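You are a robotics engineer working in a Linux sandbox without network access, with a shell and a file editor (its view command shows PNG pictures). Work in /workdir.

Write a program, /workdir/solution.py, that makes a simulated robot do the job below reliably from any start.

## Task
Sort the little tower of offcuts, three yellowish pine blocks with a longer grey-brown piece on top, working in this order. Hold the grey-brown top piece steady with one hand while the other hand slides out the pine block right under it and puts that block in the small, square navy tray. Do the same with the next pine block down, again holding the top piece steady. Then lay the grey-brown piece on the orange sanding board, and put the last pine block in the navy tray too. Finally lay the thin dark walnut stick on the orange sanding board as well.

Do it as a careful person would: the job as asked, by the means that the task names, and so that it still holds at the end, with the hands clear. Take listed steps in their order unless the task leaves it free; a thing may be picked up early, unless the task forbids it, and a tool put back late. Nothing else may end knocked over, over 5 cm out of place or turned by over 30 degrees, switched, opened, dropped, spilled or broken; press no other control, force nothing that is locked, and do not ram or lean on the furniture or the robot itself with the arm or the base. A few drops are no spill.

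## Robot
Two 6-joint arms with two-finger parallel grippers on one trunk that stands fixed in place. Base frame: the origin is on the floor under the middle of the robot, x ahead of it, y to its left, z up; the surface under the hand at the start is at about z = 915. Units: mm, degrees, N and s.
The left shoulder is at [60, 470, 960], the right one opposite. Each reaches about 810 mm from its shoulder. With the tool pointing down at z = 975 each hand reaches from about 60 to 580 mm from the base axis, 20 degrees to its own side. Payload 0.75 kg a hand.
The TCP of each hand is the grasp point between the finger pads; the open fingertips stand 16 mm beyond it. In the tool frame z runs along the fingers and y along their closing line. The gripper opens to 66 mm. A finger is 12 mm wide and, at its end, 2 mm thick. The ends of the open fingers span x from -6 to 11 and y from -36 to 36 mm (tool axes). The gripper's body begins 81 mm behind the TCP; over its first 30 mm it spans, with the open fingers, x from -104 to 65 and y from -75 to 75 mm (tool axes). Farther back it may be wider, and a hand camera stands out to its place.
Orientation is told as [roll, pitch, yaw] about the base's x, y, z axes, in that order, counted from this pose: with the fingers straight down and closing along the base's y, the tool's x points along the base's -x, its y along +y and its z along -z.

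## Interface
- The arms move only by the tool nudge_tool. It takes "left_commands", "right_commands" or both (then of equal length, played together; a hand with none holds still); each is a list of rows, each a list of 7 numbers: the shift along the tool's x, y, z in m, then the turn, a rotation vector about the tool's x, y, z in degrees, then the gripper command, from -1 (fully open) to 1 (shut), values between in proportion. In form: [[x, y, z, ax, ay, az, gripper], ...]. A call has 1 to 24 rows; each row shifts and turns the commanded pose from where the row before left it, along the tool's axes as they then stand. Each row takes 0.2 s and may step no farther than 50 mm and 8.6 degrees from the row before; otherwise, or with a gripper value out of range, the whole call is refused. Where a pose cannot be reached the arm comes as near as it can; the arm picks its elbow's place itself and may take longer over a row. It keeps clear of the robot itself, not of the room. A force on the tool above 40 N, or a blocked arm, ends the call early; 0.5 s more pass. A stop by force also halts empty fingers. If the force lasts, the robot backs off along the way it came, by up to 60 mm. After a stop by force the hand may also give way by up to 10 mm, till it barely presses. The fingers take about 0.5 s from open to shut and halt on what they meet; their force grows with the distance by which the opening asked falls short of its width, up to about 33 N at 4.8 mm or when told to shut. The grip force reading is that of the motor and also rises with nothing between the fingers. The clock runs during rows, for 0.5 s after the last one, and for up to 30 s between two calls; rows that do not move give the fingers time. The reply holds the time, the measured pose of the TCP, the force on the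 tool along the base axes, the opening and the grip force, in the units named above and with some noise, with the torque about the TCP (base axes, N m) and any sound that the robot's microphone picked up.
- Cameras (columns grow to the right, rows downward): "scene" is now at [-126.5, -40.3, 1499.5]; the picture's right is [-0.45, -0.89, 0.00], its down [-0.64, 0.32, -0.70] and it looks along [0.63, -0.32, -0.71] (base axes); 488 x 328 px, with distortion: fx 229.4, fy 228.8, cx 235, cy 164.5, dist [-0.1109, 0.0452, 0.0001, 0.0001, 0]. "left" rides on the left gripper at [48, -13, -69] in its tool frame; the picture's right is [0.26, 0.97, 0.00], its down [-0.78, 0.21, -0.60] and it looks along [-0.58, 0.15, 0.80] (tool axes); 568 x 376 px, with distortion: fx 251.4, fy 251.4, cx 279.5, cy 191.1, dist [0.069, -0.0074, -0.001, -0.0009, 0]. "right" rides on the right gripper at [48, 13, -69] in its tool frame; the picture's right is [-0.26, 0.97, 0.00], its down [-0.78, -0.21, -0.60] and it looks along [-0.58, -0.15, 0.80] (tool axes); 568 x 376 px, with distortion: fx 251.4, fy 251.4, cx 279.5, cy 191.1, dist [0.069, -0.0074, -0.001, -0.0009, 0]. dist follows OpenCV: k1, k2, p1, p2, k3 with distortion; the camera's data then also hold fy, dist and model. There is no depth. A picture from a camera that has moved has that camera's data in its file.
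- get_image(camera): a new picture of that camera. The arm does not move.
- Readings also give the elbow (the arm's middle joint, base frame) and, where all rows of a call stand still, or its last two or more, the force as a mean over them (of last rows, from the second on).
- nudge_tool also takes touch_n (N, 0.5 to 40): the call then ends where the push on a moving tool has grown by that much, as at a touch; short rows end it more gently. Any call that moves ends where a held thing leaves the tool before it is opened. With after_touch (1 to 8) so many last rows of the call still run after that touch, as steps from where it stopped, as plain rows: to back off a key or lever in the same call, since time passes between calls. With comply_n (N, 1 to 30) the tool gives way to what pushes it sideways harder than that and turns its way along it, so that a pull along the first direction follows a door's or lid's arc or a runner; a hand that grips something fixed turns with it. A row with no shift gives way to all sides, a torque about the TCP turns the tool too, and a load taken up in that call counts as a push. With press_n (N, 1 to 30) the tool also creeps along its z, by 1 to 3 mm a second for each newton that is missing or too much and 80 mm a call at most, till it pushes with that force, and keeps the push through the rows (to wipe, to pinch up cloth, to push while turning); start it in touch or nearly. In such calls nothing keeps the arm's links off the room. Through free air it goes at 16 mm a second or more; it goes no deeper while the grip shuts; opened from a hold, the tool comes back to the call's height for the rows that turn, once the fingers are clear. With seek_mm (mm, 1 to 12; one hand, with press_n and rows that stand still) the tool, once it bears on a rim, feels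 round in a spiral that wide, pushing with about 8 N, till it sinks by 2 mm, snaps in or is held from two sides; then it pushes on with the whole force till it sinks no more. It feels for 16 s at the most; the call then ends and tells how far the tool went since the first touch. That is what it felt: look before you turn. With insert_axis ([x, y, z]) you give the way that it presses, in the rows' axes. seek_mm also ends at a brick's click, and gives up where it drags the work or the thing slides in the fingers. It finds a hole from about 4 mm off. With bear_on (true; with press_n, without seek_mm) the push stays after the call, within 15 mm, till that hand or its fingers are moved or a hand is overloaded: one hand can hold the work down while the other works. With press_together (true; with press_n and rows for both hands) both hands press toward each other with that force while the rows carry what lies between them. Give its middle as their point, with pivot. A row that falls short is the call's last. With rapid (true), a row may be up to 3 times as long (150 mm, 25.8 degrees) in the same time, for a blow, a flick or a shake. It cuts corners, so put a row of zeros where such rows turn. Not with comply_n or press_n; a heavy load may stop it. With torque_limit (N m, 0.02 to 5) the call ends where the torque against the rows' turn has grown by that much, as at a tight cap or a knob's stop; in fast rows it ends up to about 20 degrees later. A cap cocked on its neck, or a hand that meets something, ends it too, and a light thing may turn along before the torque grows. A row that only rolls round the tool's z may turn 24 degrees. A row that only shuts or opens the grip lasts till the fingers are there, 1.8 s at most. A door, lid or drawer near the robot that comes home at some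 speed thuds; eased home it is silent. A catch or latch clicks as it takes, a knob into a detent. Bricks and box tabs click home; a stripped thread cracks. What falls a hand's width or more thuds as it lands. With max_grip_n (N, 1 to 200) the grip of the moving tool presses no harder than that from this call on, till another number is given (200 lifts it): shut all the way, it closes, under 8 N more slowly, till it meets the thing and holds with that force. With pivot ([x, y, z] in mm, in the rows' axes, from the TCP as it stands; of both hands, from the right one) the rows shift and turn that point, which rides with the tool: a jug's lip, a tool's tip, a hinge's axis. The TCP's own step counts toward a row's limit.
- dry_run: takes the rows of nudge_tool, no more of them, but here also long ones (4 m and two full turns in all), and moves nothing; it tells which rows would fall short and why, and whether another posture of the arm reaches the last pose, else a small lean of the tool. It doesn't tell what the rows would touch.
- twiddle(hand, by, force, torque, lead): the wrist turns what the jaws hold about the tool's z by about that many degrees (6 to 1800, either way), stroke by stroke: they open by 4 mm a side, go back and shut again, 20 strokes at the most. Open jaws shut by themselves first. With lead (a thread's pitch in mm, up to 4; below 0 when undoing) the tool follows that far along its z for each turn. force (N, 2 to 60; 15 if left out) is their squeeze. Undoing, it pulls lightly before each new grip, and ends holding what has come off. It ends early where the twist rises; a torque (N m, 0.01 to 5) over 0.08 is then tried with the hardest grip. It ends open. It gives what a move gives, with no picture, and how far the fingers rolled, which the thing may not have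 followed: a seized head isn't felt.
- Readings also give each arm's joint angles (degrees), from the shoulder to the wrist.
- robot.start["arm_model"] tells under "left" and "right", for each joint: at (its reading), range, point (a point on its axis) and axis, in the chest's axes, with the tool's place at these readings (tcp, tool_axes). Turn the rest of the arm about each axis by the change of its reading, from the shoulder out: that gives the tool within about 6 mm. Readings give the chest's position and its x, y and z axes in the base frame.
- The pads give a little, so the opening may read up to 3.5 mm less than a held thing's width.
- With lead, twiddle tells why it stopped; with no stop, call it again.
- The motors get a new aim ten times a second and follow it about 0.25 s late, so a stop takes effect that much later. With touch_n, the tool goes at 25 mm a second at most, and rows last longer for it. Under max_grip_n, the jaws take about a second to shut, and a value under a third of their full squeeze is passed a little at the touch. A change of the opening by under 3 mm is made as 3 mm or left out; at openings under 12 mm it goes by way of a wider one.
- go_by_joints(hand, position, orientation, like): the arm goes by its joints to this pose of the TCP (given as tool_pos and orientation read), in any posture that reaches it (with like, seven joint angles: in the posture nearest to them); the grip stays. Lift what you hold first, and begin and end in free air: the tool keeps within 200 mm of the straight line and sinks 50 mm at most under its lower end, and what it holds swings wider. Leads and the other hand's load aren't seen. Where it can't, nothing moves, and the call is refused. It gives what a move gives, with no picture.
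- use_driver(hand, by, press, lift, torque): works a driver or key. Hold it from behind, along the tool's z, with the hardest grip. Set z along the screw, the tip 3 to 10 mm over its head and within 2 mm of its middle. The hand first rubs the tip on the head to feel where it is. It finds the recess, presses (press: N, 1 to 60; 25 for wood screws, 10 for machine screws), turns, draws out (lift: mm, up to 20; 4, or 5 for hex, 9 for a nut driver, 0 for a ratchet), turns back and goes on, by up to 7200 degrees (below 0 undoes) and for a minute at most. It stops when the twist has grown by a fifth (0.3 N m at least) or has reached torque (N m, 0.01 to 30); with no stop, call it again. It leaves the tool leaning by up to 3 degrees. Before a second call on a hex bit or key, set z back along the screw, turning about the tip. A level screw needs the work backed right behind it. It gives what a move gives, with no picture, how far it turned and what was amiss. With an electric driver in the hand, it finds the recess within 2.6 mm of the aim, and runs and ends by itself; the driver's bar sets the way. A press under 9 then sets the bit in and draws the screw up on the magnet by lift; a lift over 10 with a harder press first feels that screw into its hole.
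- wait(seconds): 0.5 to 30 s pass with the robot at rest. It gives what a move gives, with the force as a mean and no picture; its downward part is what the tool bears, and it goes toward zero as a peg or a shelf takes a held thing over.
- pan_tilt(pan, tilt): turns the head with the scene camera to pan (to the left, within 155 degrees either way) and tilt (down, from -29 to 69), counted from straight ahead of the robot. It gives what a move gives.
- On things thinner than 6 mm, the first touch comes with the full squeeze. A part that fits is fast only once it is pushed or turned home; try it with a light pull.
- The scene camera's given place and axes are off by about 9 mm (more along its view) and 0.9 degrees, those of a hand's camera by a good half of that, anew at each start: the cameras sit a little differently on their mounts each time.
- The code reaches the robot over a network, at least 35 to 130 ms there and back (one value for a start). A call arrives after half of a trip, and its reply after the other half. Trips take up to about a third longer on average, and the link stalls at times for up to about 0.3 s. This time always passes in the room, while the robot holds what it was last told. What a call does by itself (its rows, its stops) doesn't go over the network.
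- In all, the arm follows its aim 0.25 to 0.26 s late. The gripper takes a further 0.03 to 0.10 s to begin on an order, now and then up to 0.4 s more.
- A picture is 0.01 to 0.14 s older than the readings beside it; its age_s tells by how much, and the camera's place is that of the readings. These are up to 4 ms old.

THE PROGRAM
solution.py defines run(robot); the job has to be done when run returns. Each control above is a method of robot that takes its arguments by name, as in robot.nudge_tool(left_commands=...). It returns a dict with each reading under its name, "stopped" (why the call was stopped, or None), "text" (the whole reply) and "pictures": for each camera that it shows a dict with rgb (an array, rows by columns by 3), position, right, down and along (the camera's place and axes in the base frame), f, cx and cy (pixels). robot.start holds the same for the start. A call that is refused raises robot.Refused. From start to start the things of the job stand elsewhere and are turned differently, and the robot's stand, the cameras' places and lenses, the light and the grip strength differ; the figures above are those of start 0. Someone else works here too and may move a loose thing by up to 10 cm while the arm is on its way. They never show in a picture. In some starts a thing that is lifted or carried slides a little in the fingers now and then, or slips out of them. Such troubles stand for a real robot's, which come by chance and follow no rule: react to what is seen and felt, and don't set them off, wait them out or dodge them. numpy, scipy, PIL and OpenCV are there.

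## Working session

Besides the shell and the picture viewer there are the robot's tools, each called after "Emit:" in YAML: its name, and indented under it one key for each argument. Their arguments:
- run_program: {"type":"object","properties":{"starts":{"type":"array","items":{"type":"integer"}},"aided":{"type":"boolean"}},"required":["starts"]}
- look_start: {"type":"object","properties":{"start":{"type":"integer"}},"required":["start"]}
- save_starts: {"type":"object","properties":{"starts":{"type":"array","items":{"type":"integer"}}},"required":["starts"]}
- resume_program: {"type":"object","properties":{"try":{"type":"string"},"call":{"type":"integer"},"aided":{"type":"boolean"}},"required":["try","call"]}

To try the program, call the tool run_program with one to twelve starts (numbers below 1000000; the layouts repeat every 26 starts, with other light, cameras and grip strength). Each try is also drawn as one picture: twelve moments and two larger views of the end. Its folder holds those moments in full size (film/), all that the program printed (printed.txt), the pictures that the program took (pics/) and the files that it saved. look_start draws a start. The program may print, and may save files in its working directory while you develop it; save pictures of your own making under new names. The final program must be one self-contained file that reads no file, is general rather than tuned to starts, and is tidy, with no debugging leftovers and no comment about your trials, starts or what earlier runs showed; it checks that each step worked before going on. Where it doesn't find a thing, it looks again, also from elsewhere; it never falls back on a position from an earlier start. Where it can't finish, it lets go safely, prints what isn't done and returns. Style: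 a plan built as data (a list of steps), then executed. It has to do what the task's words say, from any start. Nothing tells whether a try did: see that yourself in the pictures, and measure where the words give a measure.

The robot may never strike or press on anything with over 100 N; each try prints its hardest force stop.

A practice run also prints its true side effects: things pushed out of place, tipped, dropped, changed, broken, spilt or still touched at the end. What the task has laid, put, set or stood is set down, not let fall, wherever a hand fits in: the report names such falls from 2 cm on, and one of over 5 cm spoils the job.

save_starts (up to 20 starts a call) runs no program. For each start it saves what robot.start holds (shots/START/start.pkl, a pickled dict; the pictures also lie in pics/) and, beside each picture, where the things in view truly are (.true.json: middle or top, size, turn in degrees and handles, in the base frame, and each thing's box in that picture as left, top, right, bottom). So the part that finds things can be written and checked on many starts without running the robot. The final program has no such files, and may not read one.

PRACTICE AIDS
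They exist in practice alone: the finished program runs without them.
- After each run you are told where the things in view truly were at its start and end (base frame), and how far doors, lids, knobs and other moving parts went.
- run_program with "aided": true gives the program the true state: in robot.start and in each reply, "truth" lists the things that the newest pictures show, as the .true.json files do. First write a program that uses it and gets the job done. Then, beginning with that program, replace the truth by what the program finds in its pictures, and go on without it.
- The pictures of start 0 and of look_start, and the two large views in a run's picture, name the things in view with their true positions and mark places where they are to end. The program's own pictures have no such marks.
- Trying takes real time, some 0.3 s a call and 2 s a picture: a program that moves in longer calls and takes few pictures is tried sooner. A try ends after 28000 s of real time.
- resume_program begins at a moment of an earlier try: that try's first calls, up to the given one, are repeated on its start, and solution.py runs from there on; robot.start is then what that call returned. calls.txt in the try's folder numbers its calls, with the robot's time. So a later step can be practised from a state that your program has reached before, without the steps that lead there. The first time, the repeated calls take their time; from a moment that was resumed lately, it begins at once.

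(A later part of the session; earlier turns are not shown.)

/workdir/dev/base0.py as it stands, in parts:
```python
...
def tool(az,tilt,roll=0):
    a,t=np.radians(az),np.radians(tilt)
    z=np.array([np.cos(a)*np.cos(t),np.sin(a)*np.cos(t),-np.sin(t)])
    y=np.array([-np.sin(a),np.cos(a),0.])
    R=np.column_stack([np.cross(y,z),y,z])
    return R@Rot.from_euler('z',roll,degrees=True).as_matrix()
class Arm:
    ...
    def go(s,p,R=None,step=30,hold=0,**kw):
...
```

View /workdir/v/a.png

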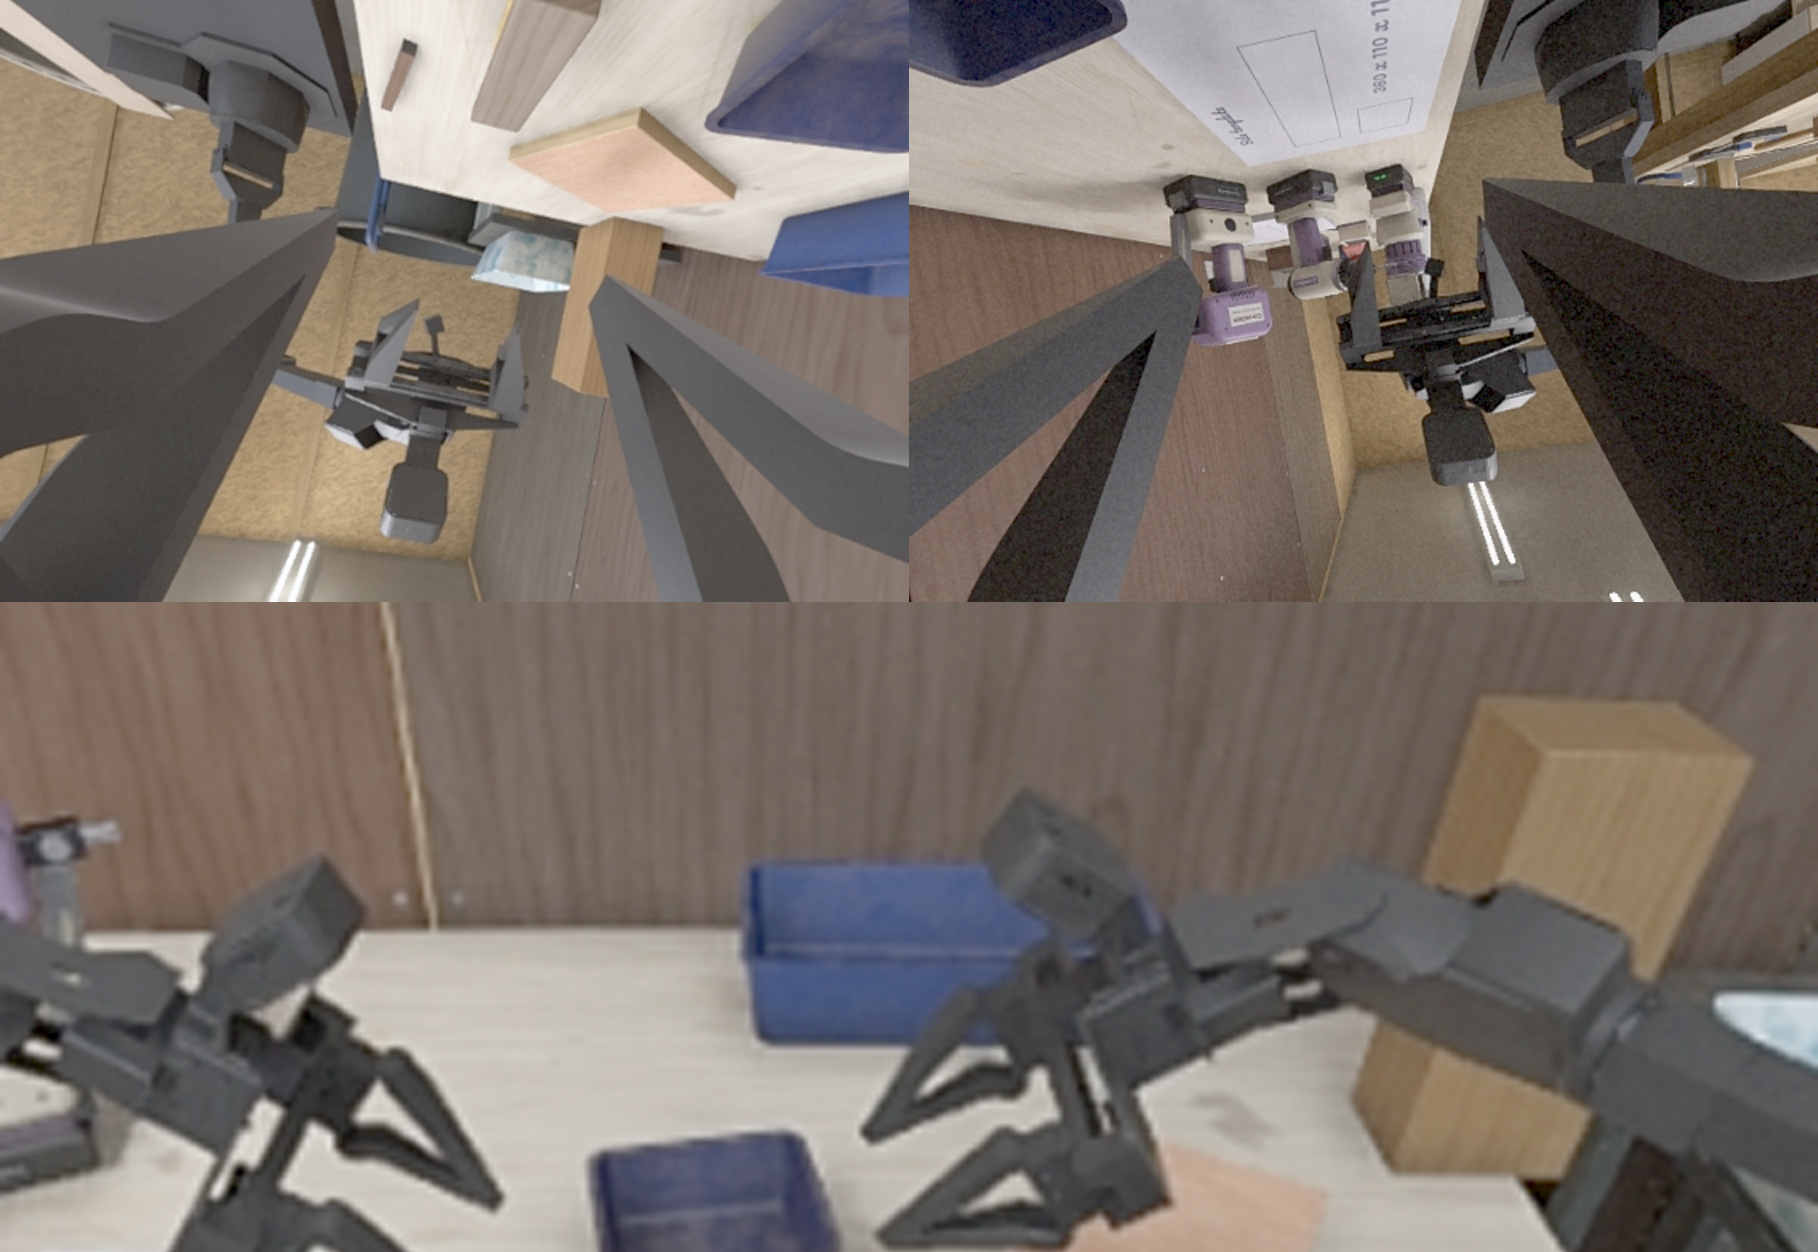

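```bash
cd /workdir; cat > dev/e2.py <<'EOF'
def run(robot):
    L=Arm(robot,'left');R=Arm(robot,'right')
    log=[]; pics={}
    def shot(name,c):
        r=robot.get_image(camera=c); pics[name]=(r['pictures'][c],{k:v for k,v in robot.wait(seconds=0.5).items() if k not in('truth','pictures','text')})
    rng=np.random.default_rng(0)
    L.go([300,400,1200]); L.go([370,120,1050],tool(-90,30))
    R.go([370,-200,1050],tool(90,50))
    def rec(a):
        log.append((a.side,a.cp.copy(),a.cR.copy(),{k:v for k,v in a.last.items() if k not in('truth','pictures','text')}))
    for a,c,Rc in((L,np.array([370,120,1050.]),tool(-90,30)),(R,np.array([370,-200,1050.]),tool(90,50))):
        for k in range(40):
            s=[25,25,8,8][k%4]
            a.go(c+rng.uniform(-s,s,3),Rot.from_rotvec(rng.uniform(-s,s,3)/4,degrees=True).as_matrix()@Rc,step=15); rec(a)
            if k%2==0: a.go(a.cp); rec(a)
            if k%8==0: a.go(a.cp,hold=10); rec(a)
    for k in range(16):
        L.go(np.array([540,60,1060])+rng.uniform(-20,20,3),Rot.from_rotvec(rng.uniform(-5,5,3),degrees=True).as_matrix()@tool(-40,55),step=15); rec(L)
    L.go([400,250,1040],tool(-60,75))
    for g in(-1,-0.5,0,0.5,1):
        L.g=g; L.go(L.cp,hold=5); shot(f'own{g}','left')
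    L.g=-1
    R.go([350,-300,1150],tool(90,50))
    L.go([440,0,1060],tool(0,0,-60))
    R.go([400,-150,1130],tool(90,60))
    shot('sideA','right'); shot('sideA_s','scene')
    L.g=1; L.go(L.cp,hold=5); shot('sideB','right')
    R.go([400,-190,1130],tool(90,60))
    L.go([440,0,1060],tool(0,0,-150)); shot('topB','right')
    L.g=0;L.go(L.cp,hold=5); shot('topA','right')
    pickle.dump((log,pics),open('log.pkl','wb'))
EOF
cat dev/base0.py dev/e2.py > solution.py
```

```text
(no output)
```

Emit:
run_program:
  starts: [1]

```text
start 1: the program ran to its end; ended at 203 s after 182 calls; force stops 0; side effects: none; picture: runs/005_start1/film.png
truly, at the start (base frame, mm): grey offcut middle [370.0, 50.0, 966.0], turned -90.0 degrees; pine offcut middle [370.0, 50.0, 951.0], turned -90.0 degrees; small navy tray top [518.0, 129.0, 918.0], turned -167.0 degrees; pine offcut middle [370.0, 50.0, 934.0], turned -90.0 degrees; orange sanding board middle [557.0, -156.0, 924.0], turned -14.0 degrees; pine offcut middle [370.0, 50.0, 921.0], turned -90.0 degrees; short walnut trim middle [394.0, -275.0, 920.0], turned 43.0 degrees; small navy tray middle [518.0, 129.0, 942.0], turned -167.0 degrees; thin side template middle [410.0, 392.0, 919.0], turned -94.0 degrees
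truly, at the end (base frame, mm): grey offcut middle [370.0, 50.0, 966.0], turned -90.0 degrees; pine offcut middle [370.0, 50.0, 951.0], turned -90.0 degrees; pine offcut middle [370.0, 50.0, 934.0], turned -90.0 degrees; orange sanding board middle [557.0, -156.0, 924.0], turned -14.0 degrees; pine offcut middle [370.0, 50.0, 921.0], turned -90.0 degrees; short walnut trim middle [394.0, -275.0, 920.0], turned 43.0 degrees; small navy tray middle [518.0, 129.0, 942.0], turned -167.0 degrees; timber block middle [690.0, -400.0, 1065.0], turned -90.0 degrees; thin side template middle [410.0, 392.0, 919.0], turned -94.0 degrees; blue parts tray middle [870.0, -50.0, 954.0], turned -90.0 degrees
truly, parts that move: pack three release button slides from 0 (shut) to 4 (open) mm: -0 at the start, -0 to -0 on the way, -0 at the end
5] rot [-0.5  0.4  0.3] F [-21.7, 21.0, -11.6] w 65.9 None []
left t 160.1 cmd [ 548.7   59.4 1080. ] err [-5.2 -2.1 -3.7] rot [-0.7 -0.4  0.3] F [-1.2, 0.6, 2.1] w 65.9 None []
left t 161.2 cmd [ 526.1   48.  1057.3] err [ -0.9  -2.5 -22.8] rot [0.9 1.3 0.4] F [21.1, -20.8, 7.5] w 65.9 None []
left t 162.2 cmd [ 554.7   52.6 1060.3] err [-6.2 -0.8 -3.2] rot [-0.2 -0.2  0.4] F [-23.4, 19.0, -11.0] w 65.9 None []
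left t 163.1 cmd [ 531.2   69.2 1062.7] err [ -1.6  -2.7 -21.8] rot [0.7 1.2 0.3] F [23.2, -19.8, 9.4] w 65.9 None []
left t 164.1 cmd [ 532.3   49.3 1066. ] err [-7.  -0.1 -3.7] rot [ 0.1 -0.3  0. ] F [-21.8, 17.5, -9.3] w 65.9 None []
left t 165.0 cmd [ 546.9   62.7 1065.1] err [-3.8 -0.3 -2.9] rot [-0.5  0.3  0.5] F [1.2, -1.1, 3.7] w 65.9 None []
left t 166.0 cmd [ 524.9   43.1 1061.4] err [ -0.7  -1.3 -14.3] rot [0.6 0.3 0.5] F [10.8, -8.8, 3.5] w 65.9 None []
left t 166.9 cmd [ 535.    58.9 1048.7] err [ -1.8  -3.6 -23. ] rot [0.7 1.5 0.2] F [21.3, -18.7, 5.8] w 65.9 None []
left t 169.1 cmd [ 400.  250. 1040.] err [ -2.8  -6.3 -10.8] rot [-0.3  0.1  0.6] F [11.5, -9.1, 2.5] w 65.9 None []
left t 170.8 cmd [ 400.  250. 1040.] err [ -4.1  -4.8 -11.2] rot [-0.1  0.4  0.3] F [10.6, -6.9, 0.8] w 65.9 None []
left t 173.9 cmd [ 400.  250. 1040.] err [ -4.1  -3.4 -11.1] rot [-0.   0.4  0.3] F [8.3, -6.0, -0.3] w 50.0 None []
left t 176.7 cmd [ 400.  250. 1040.] err [ -4.3  -3.2 -11. ] rot [-0.   0.4  0.3] F [11.9, -6.5, 3.3] w 33.0 None []
left t 179.7 cmd [ 400.  250. 1040.] err [ -5.3  -2.9 -11. ] rot [0.  0.6 0.3] F [3.0, -2.0, -3.8] w 17.0 None []
left t 182.8 cmd [ 400.  250. 1040.] err [ -4.9  -3.  -10.7] rot [-0.   0.4  0.3] F [8.4, -5.4, 3.6] w 0.0 None []
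right t 185.4 cmd [ 350. -300. 1150.] err [ 2.9 -2.1 -7.8] rot [ 0.2  1.5 -0.2] F [1.8, 1.5, -6.9] w 65.9 None []
left t 190.4 cmd [ 440.    0. 1060.] err [-3.4  0.4 -3.2] rot [ 0.1 -0.3 -0.1] F [-6.2, 17.2, 0.0] w 65.7 None []
right t 192.1 cmd [ 400. -150. 1130.] err [-0.5 -3.1  2. ] rot [ 0.5  0.2 -0.2] F [-12.9, -7.8, -10.7] w 65.9 None []
left t 196.5 cmd [ 440.    0. 1060.] err [-3.6 -0.  -2.2] rot [-0.2 -0.4  0.2] F [-1.6, 8.8, 2.1] w 0.0 None []
right t 198.5 cmd [ 400. -190. 1130.] err [ 5.2  2.5 -7.7] rot [-0.1  1.1 -0.3] F [14.8, 9.4, 6.6] w 65.9 None []
left t 199.3 cmd [ 440.    0. 1060.] err [-3.5 -0.9 -2.2] rot [87.7 -0.1  0.4] F [-6.8, 19.3, 0.8] w 0.0 None []
left t 202.3 cmd [ 440.    0. 1060.] err [-3.6 -1.3 -1.9] rot [87.5 -0.2  0.5] F [-3.0, 10.7, 1.6] w 33.0 None []
```

```bash
cd /workdir; ls runs/005_start1; cat > dev/kin.py <<'EOF'
import numpy as np
from scipy.spatial.transform import Rotation as Rot
R0=np.diag([-1.,1.,-1.])
def rot_of(o): return Rot.from_euler('xyz',o,degrees=True).as_matrix()@R0
L1,L2,L3=np.hypot(300,60),300.,200.
B=np.arctan2(60,300)
SH={'left':np.array([60,470,960.]),'right':np.array([60,-470,960.])}
def Rz(a):c,s=np.cos(a),np.sin(a);return np.array([[c,-s,0],[s,c,0],[0,0,1]])
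def Ry(a):c,s=np.cos(a),np.sin(a);return np.array([[c,0,s],[0,1,0],[-s,0,c]])
def fk(side,q):
    q=np.radians(q);A=Rz(q[0])
    e=SH[side]+A@Ry(q[1]+B)@[0,0,L1]
    F=A@Ry(q[1]+q[2]); w=e+F[:,2]*L2
    T=F@Rz(q[3])@Ry(q[4])@Rz(q[5])
    return w+T[:,2]*L3,T
def ik(side,p,R):
    w=p-R[:,2]*L3-SH[side]
    a=np.arctan2(w[1],w[0]);r=np.hypot(w[0],w[1]);d=np.hypot(r,w[2])
    c=np.clip((d*d-L1*L1-L2*L2)/(2*L1*L2),-1,1);el=np.arccos(c)
    up=np.arctan2(r,w[2])-np.arctan2(L2*np.sin(el),L1+L2*np.cos(el))
    q1=up-B;q2=el+B
    M=(Rz(a)@Ry(q1+q2)).T@R
    q4=np.arccos(M[2,2]);q3=np.arctan2(M[1,2],M[0,2]);q5=np.arctan2(M[2,1],-M[2,0])
    return np.degrees([a,q1,q2,q3,q4,q5])
EOF
cat > /tmp/a.py <<'EOF'
import sys;sys.path.insert(0,'dev')
from kin import *
import pickle
np.set_printoptions(precision=2,suppress=True,linewidth=200,floatmode='fixed',sign=' ')
log,pics=pickle.load(open('runs/005_start1/log.pkl','rb'))
prev=None
for i,(s,cp,cR,r) in enumerate(log):
    qc=ik(s,cp,cR);qm=ik(s,np.array(r[s+'_tool_pos']),rot_of(r[s+'_orientation']))
    if i%65==0: print(s,qm,r[s+'_joint angles'])
    if prev is not None and (i<28 or 65<=i<85 or i>130): print(i,'dq',qm-prev,'err',qm-qc)
    prev=qm
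import matplotlib
EOF
python3 /tmp/a.py
```

```text
calls.txt
film
film.png
log.pkl
pics
printed.txt
solution.py
left [-29.75   5.37 111.99 -80.88  51.22 103.41] [29.8, 5.4, 0.0, 111.9, 80.9, 51.1, -103.4]
1 dq [-0.02  0.00  0.40 -0.51 -0.08  0.36] err [ 0.50 -0.80  0.04 -0.23  0.61  0.30]
2 dq [-0.03  0.03  0.09  0.00 -0.05 -0.01] err [ 0.47 -0.76  0.13 -0.23  0.56  0.29]
3 dq [  2.66   0.89 -12.28  22.13  14.80 -14.67] err [ 0.29 -0.67  1.05 -1.05 -0.04  0.95]
4 dq [-2.19 -0.30  5.23 -9.55 -9.93  5.82] err [ 0.48  1.19 -0.10 -0.32  0.54  0.61]
5 dq [ 0.01  0.05  0.00 -0.16  0.02  0.05] err [ 0.50  1.25 -0.10 -0.47  0.57  0.65]
6 dq [-0.09 -1.59  3.98 -1.62 -1.53  3.20] err [ 0.41  1.15 -0.49  0.18  0.76 -0.12]
7 dq [ -1.74  -0.31  -9.19  14.53   2.42 -18.99] err [ 0.51  0.95  1.14 -1.26 -0.15  1.03]
8 dq [-0.02 -0.01 -0.11  0.22  0.02 -0.05] err [ 0.49  0.94  1.03 -1.04 -0.13  0.97]
9 dq [ 1.46  2.63  3.70 -8.40 -0.20 15.91] err [ 0.12 -0.59 -0.33 -0.12  0.49  0.09]
10 dq [ 1.39 -2.99  3.13 -3.06  0.32  0.52] err [ 0.17  1.22 -0.35 -0.15  0.15  0.28]
11 dq [ 0.01 -0.10  0.15 -0.16 -0.08  0.09] err [ 0.19  1.11 -0.20 -0.31  0.06  0.37]
12 dq [-1.71 -0.00  0.01  1.47 -3.22 -0.89] err [ 0.59  0.53  0.08 -0.92  0.67  0.92]
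13 dq [ 3.66 -0.98  1.47 -3.81 11.14  1.92] err [ 0.07  0.89 -0.05 -0.34 -0.21  0.26]
14 dq [ 0.03 -0.02  0.08 -0.10  0.22  0.13] err [ 0.11  0.87  0.03 -0.44  0.01  0.39]
15 dq [ 0.02 -0.07  0.09 -0.00  0.01  0.03] err [ 0.13  0.80  0.12 -0.44  0.02  0.42]
16 dq [-6.18  1.73 -4.48  7.77 -8.82 -2.03] err [ 0.39 -0.88  1.09 -1.04  0.39  0.69]
17 dq [ 1.60  0.10  3.90 -5.74 -3.50  1.78] err [-0.01  1.18 -0.47 -0.04  0.56  0.29]
18 dq [ 0.01 -0.04  0.19 -0.12 -0.11  0.04] err [-0.00  1.14 -0.28 -0.15  0.45  0.33]
19 dq [ 1.76 -1.80  2.57 -2.65  0.85  1.29] err [-0.05  1.19 -0.32 -0.12 -0.00  0.22]
20 dq [ 1.45 -3.11  2.93 -0.16 -1.60 -2.29] err [ 0.14  1.11 -0.17 -0.98  0.72  0.98]
21 dq [ 0.00 -0.04  0.03  0.12 -0.09 -0.14] err [ 0.15  1.06 -0.14 -0.86  0.63  0.84]
22 dq [-1.00  4.18 -9.43  4.33  1.52 -4.73] err [ 0.40 -0.83  1.10 -0.91 -0.15  0.46]
23 dq [-0.87 -0.91  3.29  1.06  0.16  2.99] err [ 0.64  1.21 -0.22 -0.89  0.40  0.41]
24 dq [ 0.01 -0.09  0.04  0.17  0.11 -0.08] err [ 0.65  1.12 -0.19 -0.72  0.51  0.33]
25 dq [ 0.88  0.26  0.02 -0.86  0.99 -0.33] err [ 0.00 -0.82  0.20 -0.23 -0.03  0.51]
26 dq [ 0.64 -3.23 -0.14  5.99  6.29 -2.87] err [ 0.06  0.99  0.87 -0.72 -0.15  0.63]
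27 dq [ 0.01 -0.06 -0.03  0.16  0.01 -0.03] err [ 0.06  0.94  0.83 -0.56 -0.14  0.60]
right [ 27.90  -2.17 100.44  39.65  69.20 -72.15] [28.0, -2.1, 0.0, 100.3, 39.6, 69.2, -72.1]
65 dq [  58.24   -4.89   -9.27  106.90   16.81 -166.46] err [-0.37 -0.69  0.71  0.25 -0.23 -0.31]
66 dq [ 0.09  0.03 -0.11 -0.10  0.13  0.16] err [-0.28 -0.66  0.59  0.15 -0.09 -0.15]
67 dq [ 0.02  0.03 -0.16 -0.05  0.05  0.03] err [-0.26 -0.63  0.44  0.09 -0.04 -0.12]
68 dq [ -1.97   1.06   7.16   6.72 -11.58 -10.83] err [-0.09 -0.56 -0.40  0.07  0.72  0.08]
69 dq [-1.36  0.03 -5.04 -6.26  8.27  6.97] err [-0.08 -0.24  0.55  0.47  0.12 -0.37]
70 dq [-0.06  0.02 -0.13 -0.11  0.20 -0.01] err [-0.14 -0.22  0.42  0.36  0.33 -0.38]
71 dq [ 0.25 -0.09  0.06 -0.72  0.22  0.92] err [-0.35  0.49  0.67  0.39 -0.14 -0.07]
72 dq [ 2.53 -3.89  2.95 -6.36 -3.95  7.18] err [-0.47  1.03 -0.27  0.87  0.55 -0.73]
73 dq [ 0.06 -0.06  0.13 -0.14 -0.14  0.08] err [-0.41  0.96 -0.14  0.73  0.40 -0.65]
74 dq [ -3.63   9.69  -5.82  12.04   7.76 -16.29] err [-0.07 -0.84  0.62  0.01 -0.14  0.48]
75 dq [-0.93 -5.40  2.75 -2.22 -2.18  3.27] err [-0.14  1.05 -0.17  0.36  0.53 -0.11]
76 dq [-0.03 -0.07  0.09  0.01  0.01 -0.03] err [-0.17  0.98 -0.08  0.37  0.54 -0.14]
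77 dq [ 0.35 -0.07  0.05 -1.35 -0.72  0.59] err [-0.44  0.83  0.18  0.42  0.51 -0.06]
78 dq [-0.03 -1.19  0.94 -6.26  0.17  3.78] err [-0.41  0.94 -0.03  0.89  0.01 -0.78]
79 dq [-0.02 -0.04  0.09 -0.09 -0.00 -0.00] err [-0.43  0.90  0.05  0.80  0.01 -0.79]
80 dq [-0.02  0.00  0.01  0.03  0.09 -0.04] err [-0.45  0.90  0.07  0.84  0.10 -0.82]
81 dq [ -0.90   1.50   3.31  13.41  -0.47 -11.86] err [-0.10 -0.85 -0.22 -0.11  0.43  0.36]
82 dq [ 0.90  0.07 -2.84 -6.12 -0.43  6.48] err [-0.53  0.02  0.48  0.49  0.72 -0.47]
83 dq [ 0.03 -0.05  0.01 -0.14 -0.11  0.03] err [-0.51 -0.03  0.49  0.35  0.61 -0.44]
84 dq [ 1.95 -1.47 -0.52 -2.82 -0.97  4.99] err [-0.67  0.93  0.72  0.85  0.52 -0.61]
left [-40.00  32.49  49.00  -1.26  63.59  -2.55] [40.0, 32.7, 0.0, 48.8, 1.3, 63.6, 2.5]
131 dq [-0.50  3.05 -5.66  1.55  1.91  3.74] err [ 0.44 -0.69  1.30 -0.61 -0.60 -0.30]
132 dq [-0.00  0.20  1.31  1.53 -0.10 -7.31] err [ 0.28  1.16 -0.22 -0.55 -0.01  0.23]
133 dq [ 1.37  0.38 -0.71 -3.95  5.21  9.34] err [ 0.06 -0.62  0.92 -0.41 -0.47 -0.09]
134 dq [ -3.92   0.23  -0.52   6.87   1.40 -11.14] err [ 0.28 -0.18  0.88 -0.44 -0.39 -0.09]
135 dq [ 1.04 -0.14 -1.60  1.08 -4.64  1.57] err [ 0.11  0.06  1.06 -0.71 -0.16 -0.21]
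136 dq [  2.24  -5.21  14.04  -6.37 -10.94   5.41] err [-0.10  1.85 -0.50  0.23  0.52 -0.39]
137 dq [ -3.05   7.04 -17.04   1.82  14.24  -0.25] err [ 0.43 -0.72  1.02 -0.67 -0.40  0.01]
138 dq [  2.77   7.86 -18.56  -2.64  11.81   2.96] err [-0.50 -4.23  8.94  0.17 -5.43 -0.70]
139 dq [ -4.20 -12.57  32.77   8.32 -23.98 -10.34] err [-0.29  1.11  1.84  0.34 -1.29 -1.02]
140 dq [  4.44   8.91 -21.33  -9.47  14.66  11.66] err [-0.58 -4.13  8.56  0.50 -4.76 -0.75]
141 dq [-1.88 -8.38 17.65  6.02 -7.76 -3.67] err [-0.33  0.54  2.80  0.20 -1.95 -0.86]
142 dq [ 0.85  1.08 -5.07 -7.85  1.48  1.27] err [-0.59 -2.40  5.03  0.51 -2.84 -0.36]
143 dq [-0.13  0.34 -0.20  7.22 -1.31  2.43] err [-0.24 -1.21  2.72  0.01 -1.54 -1.01]
144 dq [-0.01  0.01  2.66 -8.85 -1.64 -0.21] err [-0.35 -0.03  2.54  0.69 -1.93 -0.64]
145 dq [-0.13 -3.12 10.19  5.57 -9.43 -1.79] err [-0.33  1.28  1.56 -0.09 -1.20 -0.61]Traceback (most recent call last):
  File "/tmp/a.py", line 12, in <module>
    import matplotlib
ModuleNotFoundError: No module named 'matplotlib'
```

```bash
cd /workdir; cat > /tmp/a.py <<'EOF'
import sys;sys.path.insert(0,'dev')
from kin import *
import pickle,cv2
np.set_printoptions(precision=1,suppress=True,linewidth=200,floatmode='fixed',sign=' ')
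log,pics=pickle.load(open('runs/005_start1/log.pkl','rb'))
base=set(log[0][3])
for i,(s,cp,cR,r) in enumerate(log):
    qc=ik(s,cp,cR);qm=ik(s,np.array(r[s+'_tool_pos']),rot_of(r[s+'_orientation']))
    if i>=134: print(i,qc,qm,r['time'],{k:r[k] for k in r if k not in base})
g=lambda im:(255*(im[:,:,::-1]/255.)**0.6).astype('uint8')
a=[g(pics[n][0]['rgb']) for n in ['own-1','own-0.5','own0','own0.5','own1','sideA','sideB','topA','topB']]
cv2.imwrite('v/a.png',np.vstack([np.hstack(a[i*3:i*3+3]) for i in range(3)]))
print({k:v for k,v in log[-1][3].items() if 'allow' in k})
EOF
python3 /tmp/a.py
```

```text
134 [-43.3  36.5  42.5   5.2  72.4  -7.8] [-43.0  36.4  43.4   4.7  72.0  -7.9] 155.5 {}
135 [-42.1  36.1  40.8   6.5  67.5  -6.2] [-42.0  36.2  41.8   5.8  67.4  -6.4] 156.7 {}
136 [-39.7  29.1  56.4  -0.8  55.9  -0.6] [-39.8  31.0  55.9  -0.6  56.4  -1.0] 157.7 {}
137 [-43.3  38.8  37.8   1.9  71.1  -1.2] [-42.8  38.0  38.8   1.3  70.7  -1.2] 158.8 {}
138 [-39.6  50.1  11.3  -1.5  87.9   2.5] [-40.1  45.9  20.3  -1.4  82.5   1.8] 160.1 {'left hand out of reach, approached as far as the arm can': 'row 3 (row 3: the arm is stretched; short by 7.0 mm and 0.0 degrees)'}
139 [-44.0  32.2  51.2   6.6  59.8  -7.6] [-44.3  33.3  53.0   7.0  58.5  -8.6] 161.2 {}
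140 [-39.2  46.4  23.1  -3.0  77.9   3.8] [-39.8  42.2  31.7  -2.5  73.2   3.1] 162.2 {}
141 [-41.4  33.3  46.5   3.3  67.3   0.3] [-41.7  33.9  49.3   3.5  65.4  -0.6] 163.1 {}
142 [-40.3  37.3  39.2  -4.9  69.7   1.0] [-40.9  34.9  44.3  -4.4  66.9   0.7] 164.1 {}
143 [-40.7  36.5  41.4   2.9  67.1   4.1] [-41.0  35.3  44.1   2.9  65.6   3.1] 165.0 {}
144 [-40.6  35.3  44.2  -6.7  65.9   3.5] [-41.0  35.3  46.7  -6.0  63.9   2.9] 166.0 {}
145 [-40.8  30.9  55.4  -0.3  55.7   1.7] [-41.1  32.2  56.9  -0.4  54.5   1.1] 166.9 {}
{"left joints allow a turn about the tool's z of": [170.0, -170.0]}
```

View /workdir/v/a.png

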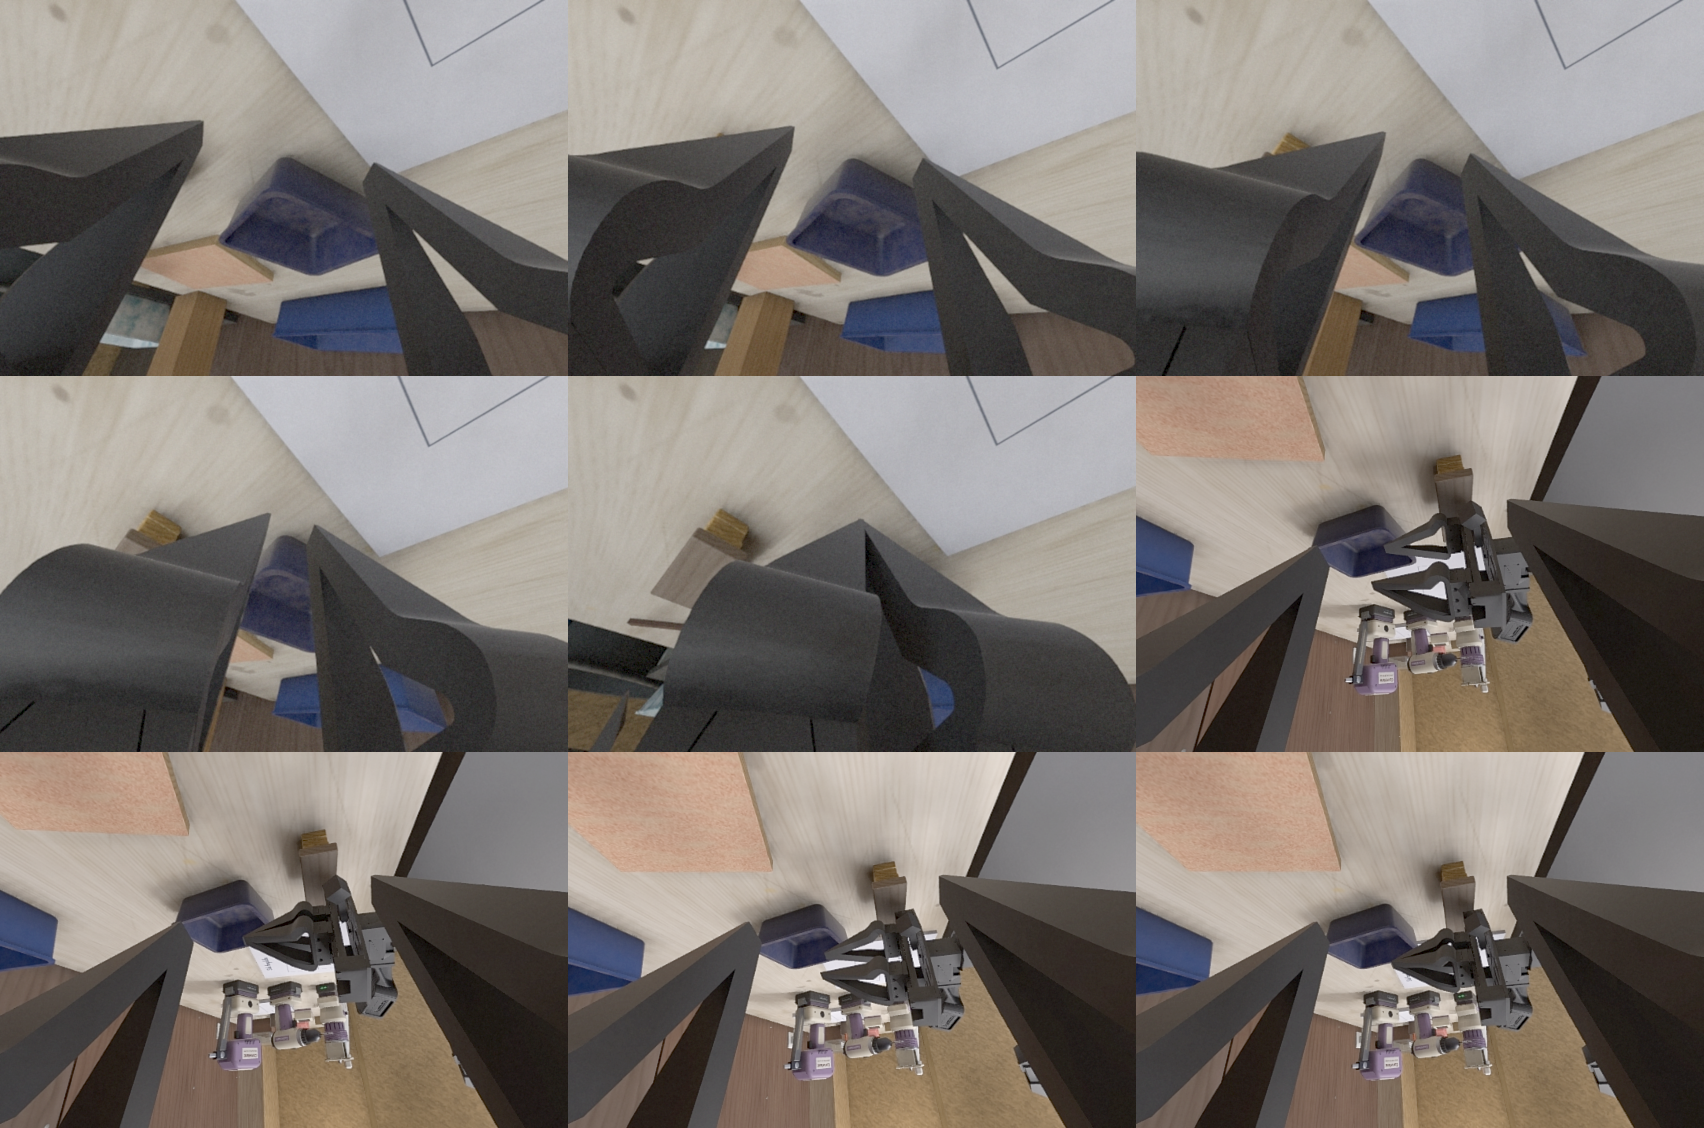

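```bash
cd /workdir; cat > /tmp/a.py <<'EOF'
import sys;sys.path.insert(0,'dev')
from kin import *
import pickle,cv2
log,pics=pickle.load(open('runs/005_start1/log.pkl','rb'))
g=lambda im:(255*(im[:,:,::-1]/255.)**0.6).astype('uint8')
def crop(n,x0,y0,w,h,k):
    im=cv2.resize(g(pics[n][0]['rgb'])[y0:y0+h,x0:x0+w],None,fx=k,fy=k,interpolation=cv2.INTER_CUBIC)
    for x in range((x0//20+1)*20,x0+w,20):
        cv2.line(im,(int((x-x0+.5)*k),0),(int((x-x0+.5)*k),8),(0,0,255));cv2.putText(im,str(x),(int((x-x0+.5)*k)-12,20),0,0.4,(0,0,255))
    for y in range((y0//20+1)*20,y0+h,20):
        cv2.line(im,(0,int((y-y0+.5)*k)),(8,int((y-y0+.5)*k)),(0,0,255));cv2.putText(im,str(y),(10,int((y-y0+.5)*k)+4),0,0.4,(0,0,255))
    return im
top=np.hstack([crop('own-1',130,105,100,100,5),crop('own-1',345,145,100,100,5),crop('own0',190,115,100,100,5),])
bot=np.hstack([crop('own0',310,135,100,100,5),crop('sideA',220,120,150,150,10/3),crop('sideB',225,110,150,150,10/3)])
cv2.imwrite('v/a.png',np.vstack([top,bot]))
for n in pics:
    p,r=pics[n];s='left' if n.startswith('own') else 'right'
    if n.endswith('_s'):continue
    R=rot_of(r[s+'_orientation']);print(n,r[s+'_width'],np.round(R.T@(p['position']-r[s+'_tool_pos']),1),np.round(R.T@p['right'],3),np.round(R.T@p['along'],3),p['f'],p['cx'],p['cy'],p['dist'])
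EOF
python3 /tmp/a.py
```

```text
own-1 65.9 [ 47.4 -12.3 -69.1] [ 0.257  0.967 -0.001] [-0.576  0.154  0.802] 251.4 279.5 191.1 [ 0.069  -0.0074 -0.001  -0.0009  0.    ]
own-0.5 50.0 [ 47.9 -12.6 -69.1] [ 0.257  0.966 -0.002] [-0.576  0.155  0.803] 251.4 279.5 191.1 [ 0.069  -0.0074 -0.001  -0.0009  0.    ]
own0 33.0 [ 47.9 -12.4 -69.2] [ 0.257  0.966 -0.   ] [-0.576  0.153  0.803] 251.4 279.5 191.1 [ 0.069  -0.0074 -0.001  -0.0009  0.    ]
own0.5 17.0 [ 47.9 -12.3 -69.2] [ 0.257  0.966 -0.001] [-0.576  0.154  0.803] 251.4 279.5 191.1 [ 0.069  -0.0074 -0.001  -0.0009  0.    ]
own1 0.0 [ 47.7 -12.2 -69.3] [ 0.257  0.966 -0.001] [-0.576  0.154  0.803] 251.4 279.5 191.1 [ 0.069  -0.0074 -0.001  -0.0009  0.    ]
sideA 65.9 [ 46.8  12.5 -68.2] [-0.256  0.967 -0.   ] [-0.577 -0.153  0.802] 251.4 279.5 191.1 [ 0.069  -0.0074 -0.001  -0.0009  0.    ]
sideB 65.9 [ 46.5  12.  -68.2] [-0.256  0.967 -0.   ] [-0.578 -0.153  0.802] 251.4 279.5 191.1 [ 0.069  -0.0074 -0.001  -0.0009  0.    ]
topB 65.9 [ 46.   11.8 -68. ] [-0.255  0.967  0.   ] [-0.578 -0.153  0.801] 251.4 279.5 191.1 [ 0.069  -0.0074 -0.001  -0.0009  0.    ]
topA 65.9 [ 46.   11.8 -68. ] [-0.256  0.967 -0.001] [-0.578 -0.152  0.802] 251.4 279.5 191.1 [ 0.069  -0.0074 -0.001  -0.0009  0.    ]
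```

View /workdir/v/a.png

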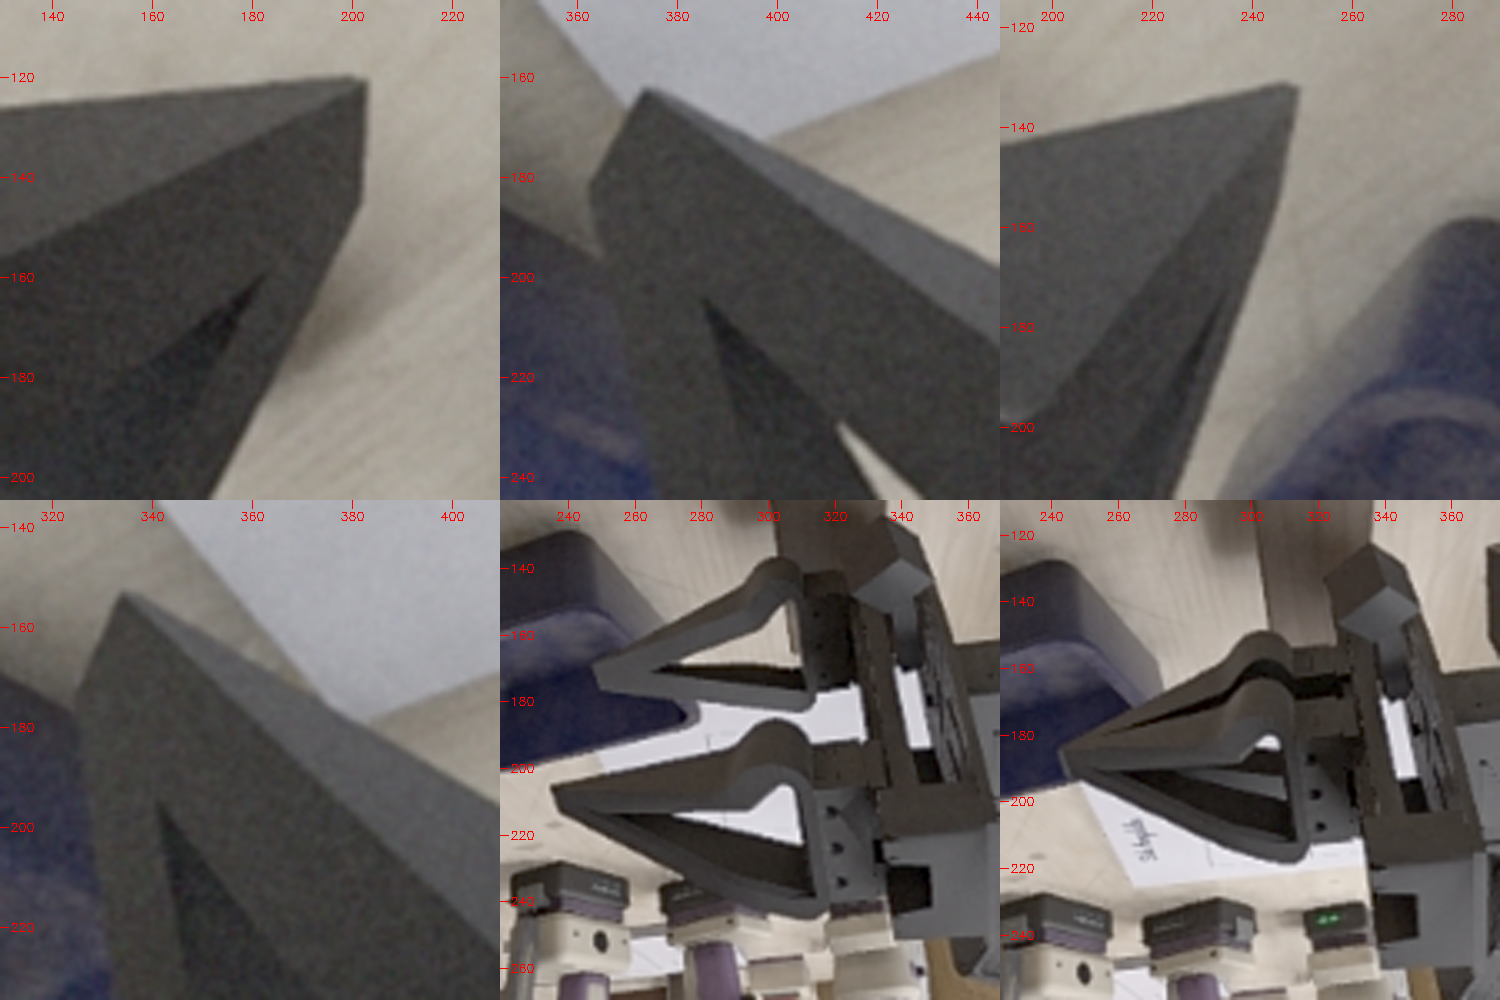

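```bash
cd /workdir; cat > /tmp/a.py <<'EOF'
import sys;sys.path.insert(0,'dev')
from kin import *
import pickle,cv2
np.set_printoptions(precision=1,suppress=True,linewidth=200)
log,pics=pickle.load(open('runs/005_start1/log.pkl','rb'))
K=np.array([[251.4,0,279.5],[0,251.4,191.1],[0,0,1]]);D=np.array([0.069,-0.0074,-0.001,-0.0009,0])
r=np.array([.257,.966,0]);a=np.array([-.576,.154,.803]);d=np.cross(a,r);C=np.column_stack([r,d,a]);c=np.array([48,-13,-69.])
def ray(u,v):
    x=cv2.undistortPoints(np.array([[[u,v]]],float),K,D)[0,0];w=C@[*x,1];return w/np.linalg.norm(w)
def tri(obs):
    A=np.zeros((3,3));b=np.zeros(3)
    for (u,v),y in obs:
        w=ray(u,v);P=np.eye(3)-np.outer(w,w);A+=P;b+=P@(c-[0,y,0])
    return np.linalg.solve(A,b)
print('c+',tri([((203.2,120.5),-33),((249.3,131.7),-16.5),((373.3,162.3),33),((334,153),16.5)]))
print('c-',tri([((202,144.5),-33),((245.5,155),-16.5),((362.5,181.5),33),((325,173),16.5)]))
print('c+A',tri([((203.2,120.5),-33),((249.3,131.7),-16.5)]),'B',tri([((373.3,162.3),33),((334,153),16.5)]))
print('apexA',tri([((183,158.5),-33),((235,172),-16.5)]),'B',tri([((385.3,203.5),33),((341.5,195),16.5)]))
g=lambda im:(255*(im[:,:,::-1]/255.)**0.5).astype('uint8')
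ims=[]
for n in ['own-1','own-0.5','own0','own0.5']:
    im=cv2.resize(g(pics[n][0]['rgb'])[100:],None,fx=1.6,fy=1.6,interpolation=cv2.INTER_CUBIC)
    for x in range(0,568,40):
        for y in range(120,376,40):
            cv2.circle(im,(int((x+.5)*1.6),int((y-100+.5)*1.6)),1,(0,0,255),-1)
            if y==120: cv2.putText(im,str(x),(int(x*1.6),12),0,0.4,(0,0,255))
            if x==0: cv2.putText(im,str(y),(2,int((y-100)*1.6)),0,0.4,(0,0,255))
    ims.append(im)
cv2.imwrite('v/a.png',np.vstack([np.hstack(ims[:2]),np.hstack(ims[2:])]))
EOF
python3 /tmp/a.py
```

```text
c+ [ 8.8  2.7 17.8]
c- [-0.9  2.9 18.2]
c+A [ 8.5  2.6 18.5] B [ 8.6  2.9 18.2]
apexA [1.7 0.9 1.3] B [2.1 5.1 0.7]
```

View /workdir/v/a.png

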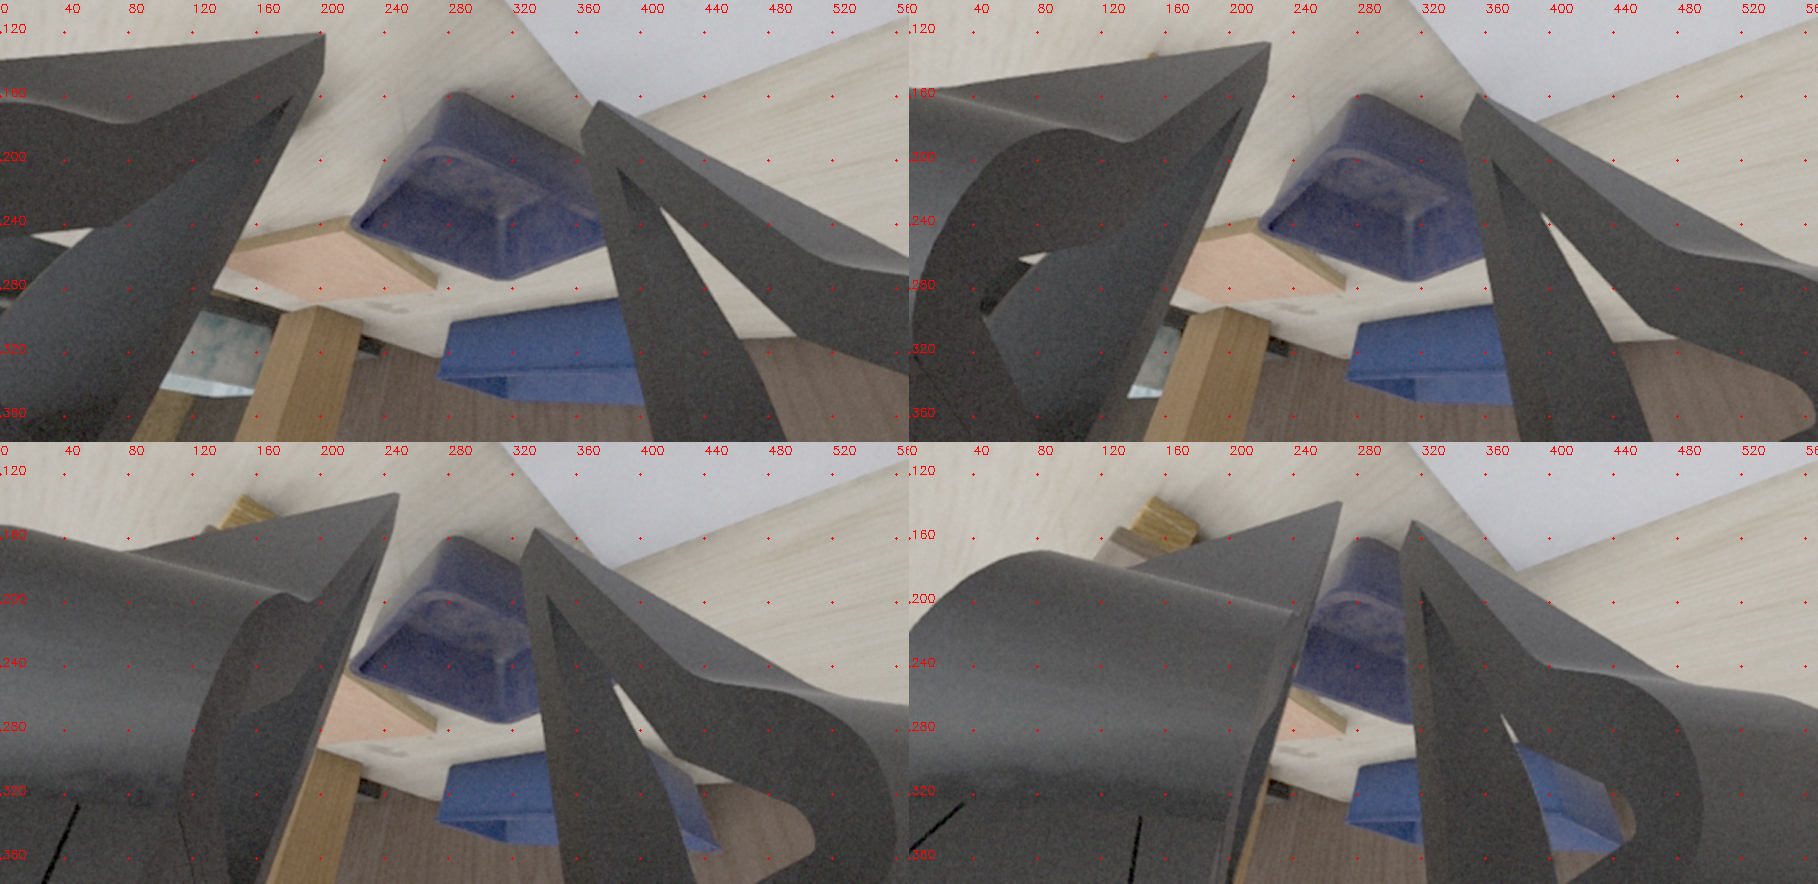

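```bash
cd /workdir; sed -i '/^print(.c+/,$d' /tmp/a.py; cat >> /tmp/a.py <<'EOF'
print('kneeA',tri([((80,177),-33),((137,189),-25),((194,200),-16.5)]),'B',tri([((514,261),33),((477,254),25),((438,247),16.5),((398,240),8.5)]))
print('hole knee B',tri([((498,310),33),((462,304),25),((422,298),16.5)]))
def line(o1,o2):
    ns=[];ds=[]
    for p,q,y in(o1,o2):
        n=np.cross(ray(*p),ray(*q));ns.append(n);ds.append(n@(c-[0,y,0]))
    for z in(18,0,-20,-40): print('   ',np.linalg.solve(np.array(ns+[[0,0,1]]),ds+[z]))
print('upper B');line(((362.5,181.5),(408,375),33),((325,173),(354,375),16.5))
print('upper A');line(((202,144.5),(82,375),-33),((245.5,155),(163,375),-16.5))
print('outer lower A');line(((199,119.7),(0,137),-33),((246,131),(75,168),-16.5))
print('bump B', tri([((559,335),16.5),((496,325),8.5)]))
print('bump top A', tri([((95,180),-25),((175,194),-16.5)]))
EOF
python3 /tmp/a.py
```

```text
kneeA [ 19.2  -3.4 -36.3] B [ 19.    9.6 -35.6]
hole knee B [ 10.3   9.2 -40.9]
upper B
    [-0.5  2.6 18. ]
    [-8.   5.1  0. ]
    [-16.4   7.9 -20. ]
    [-24.7  10.6 -40. ]
upper A
    [-0.9  2.9 18. ]
    [-8.7  0.8  0. ]
    [-17.4  -1.5 -20. ]
    [-26.2  -3.9 -40. ]
outer lower A
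    [ 8.1  0.1 18. ]
    [11.6 -8.   0. ]
    [ 15.5 -17.  -20. ]
    [ 19.4 -25.9 -40. ]
bump B [ 25.6   9.6 -54.1]
bump top A [ 26.7  -3.9 -44.6]
```

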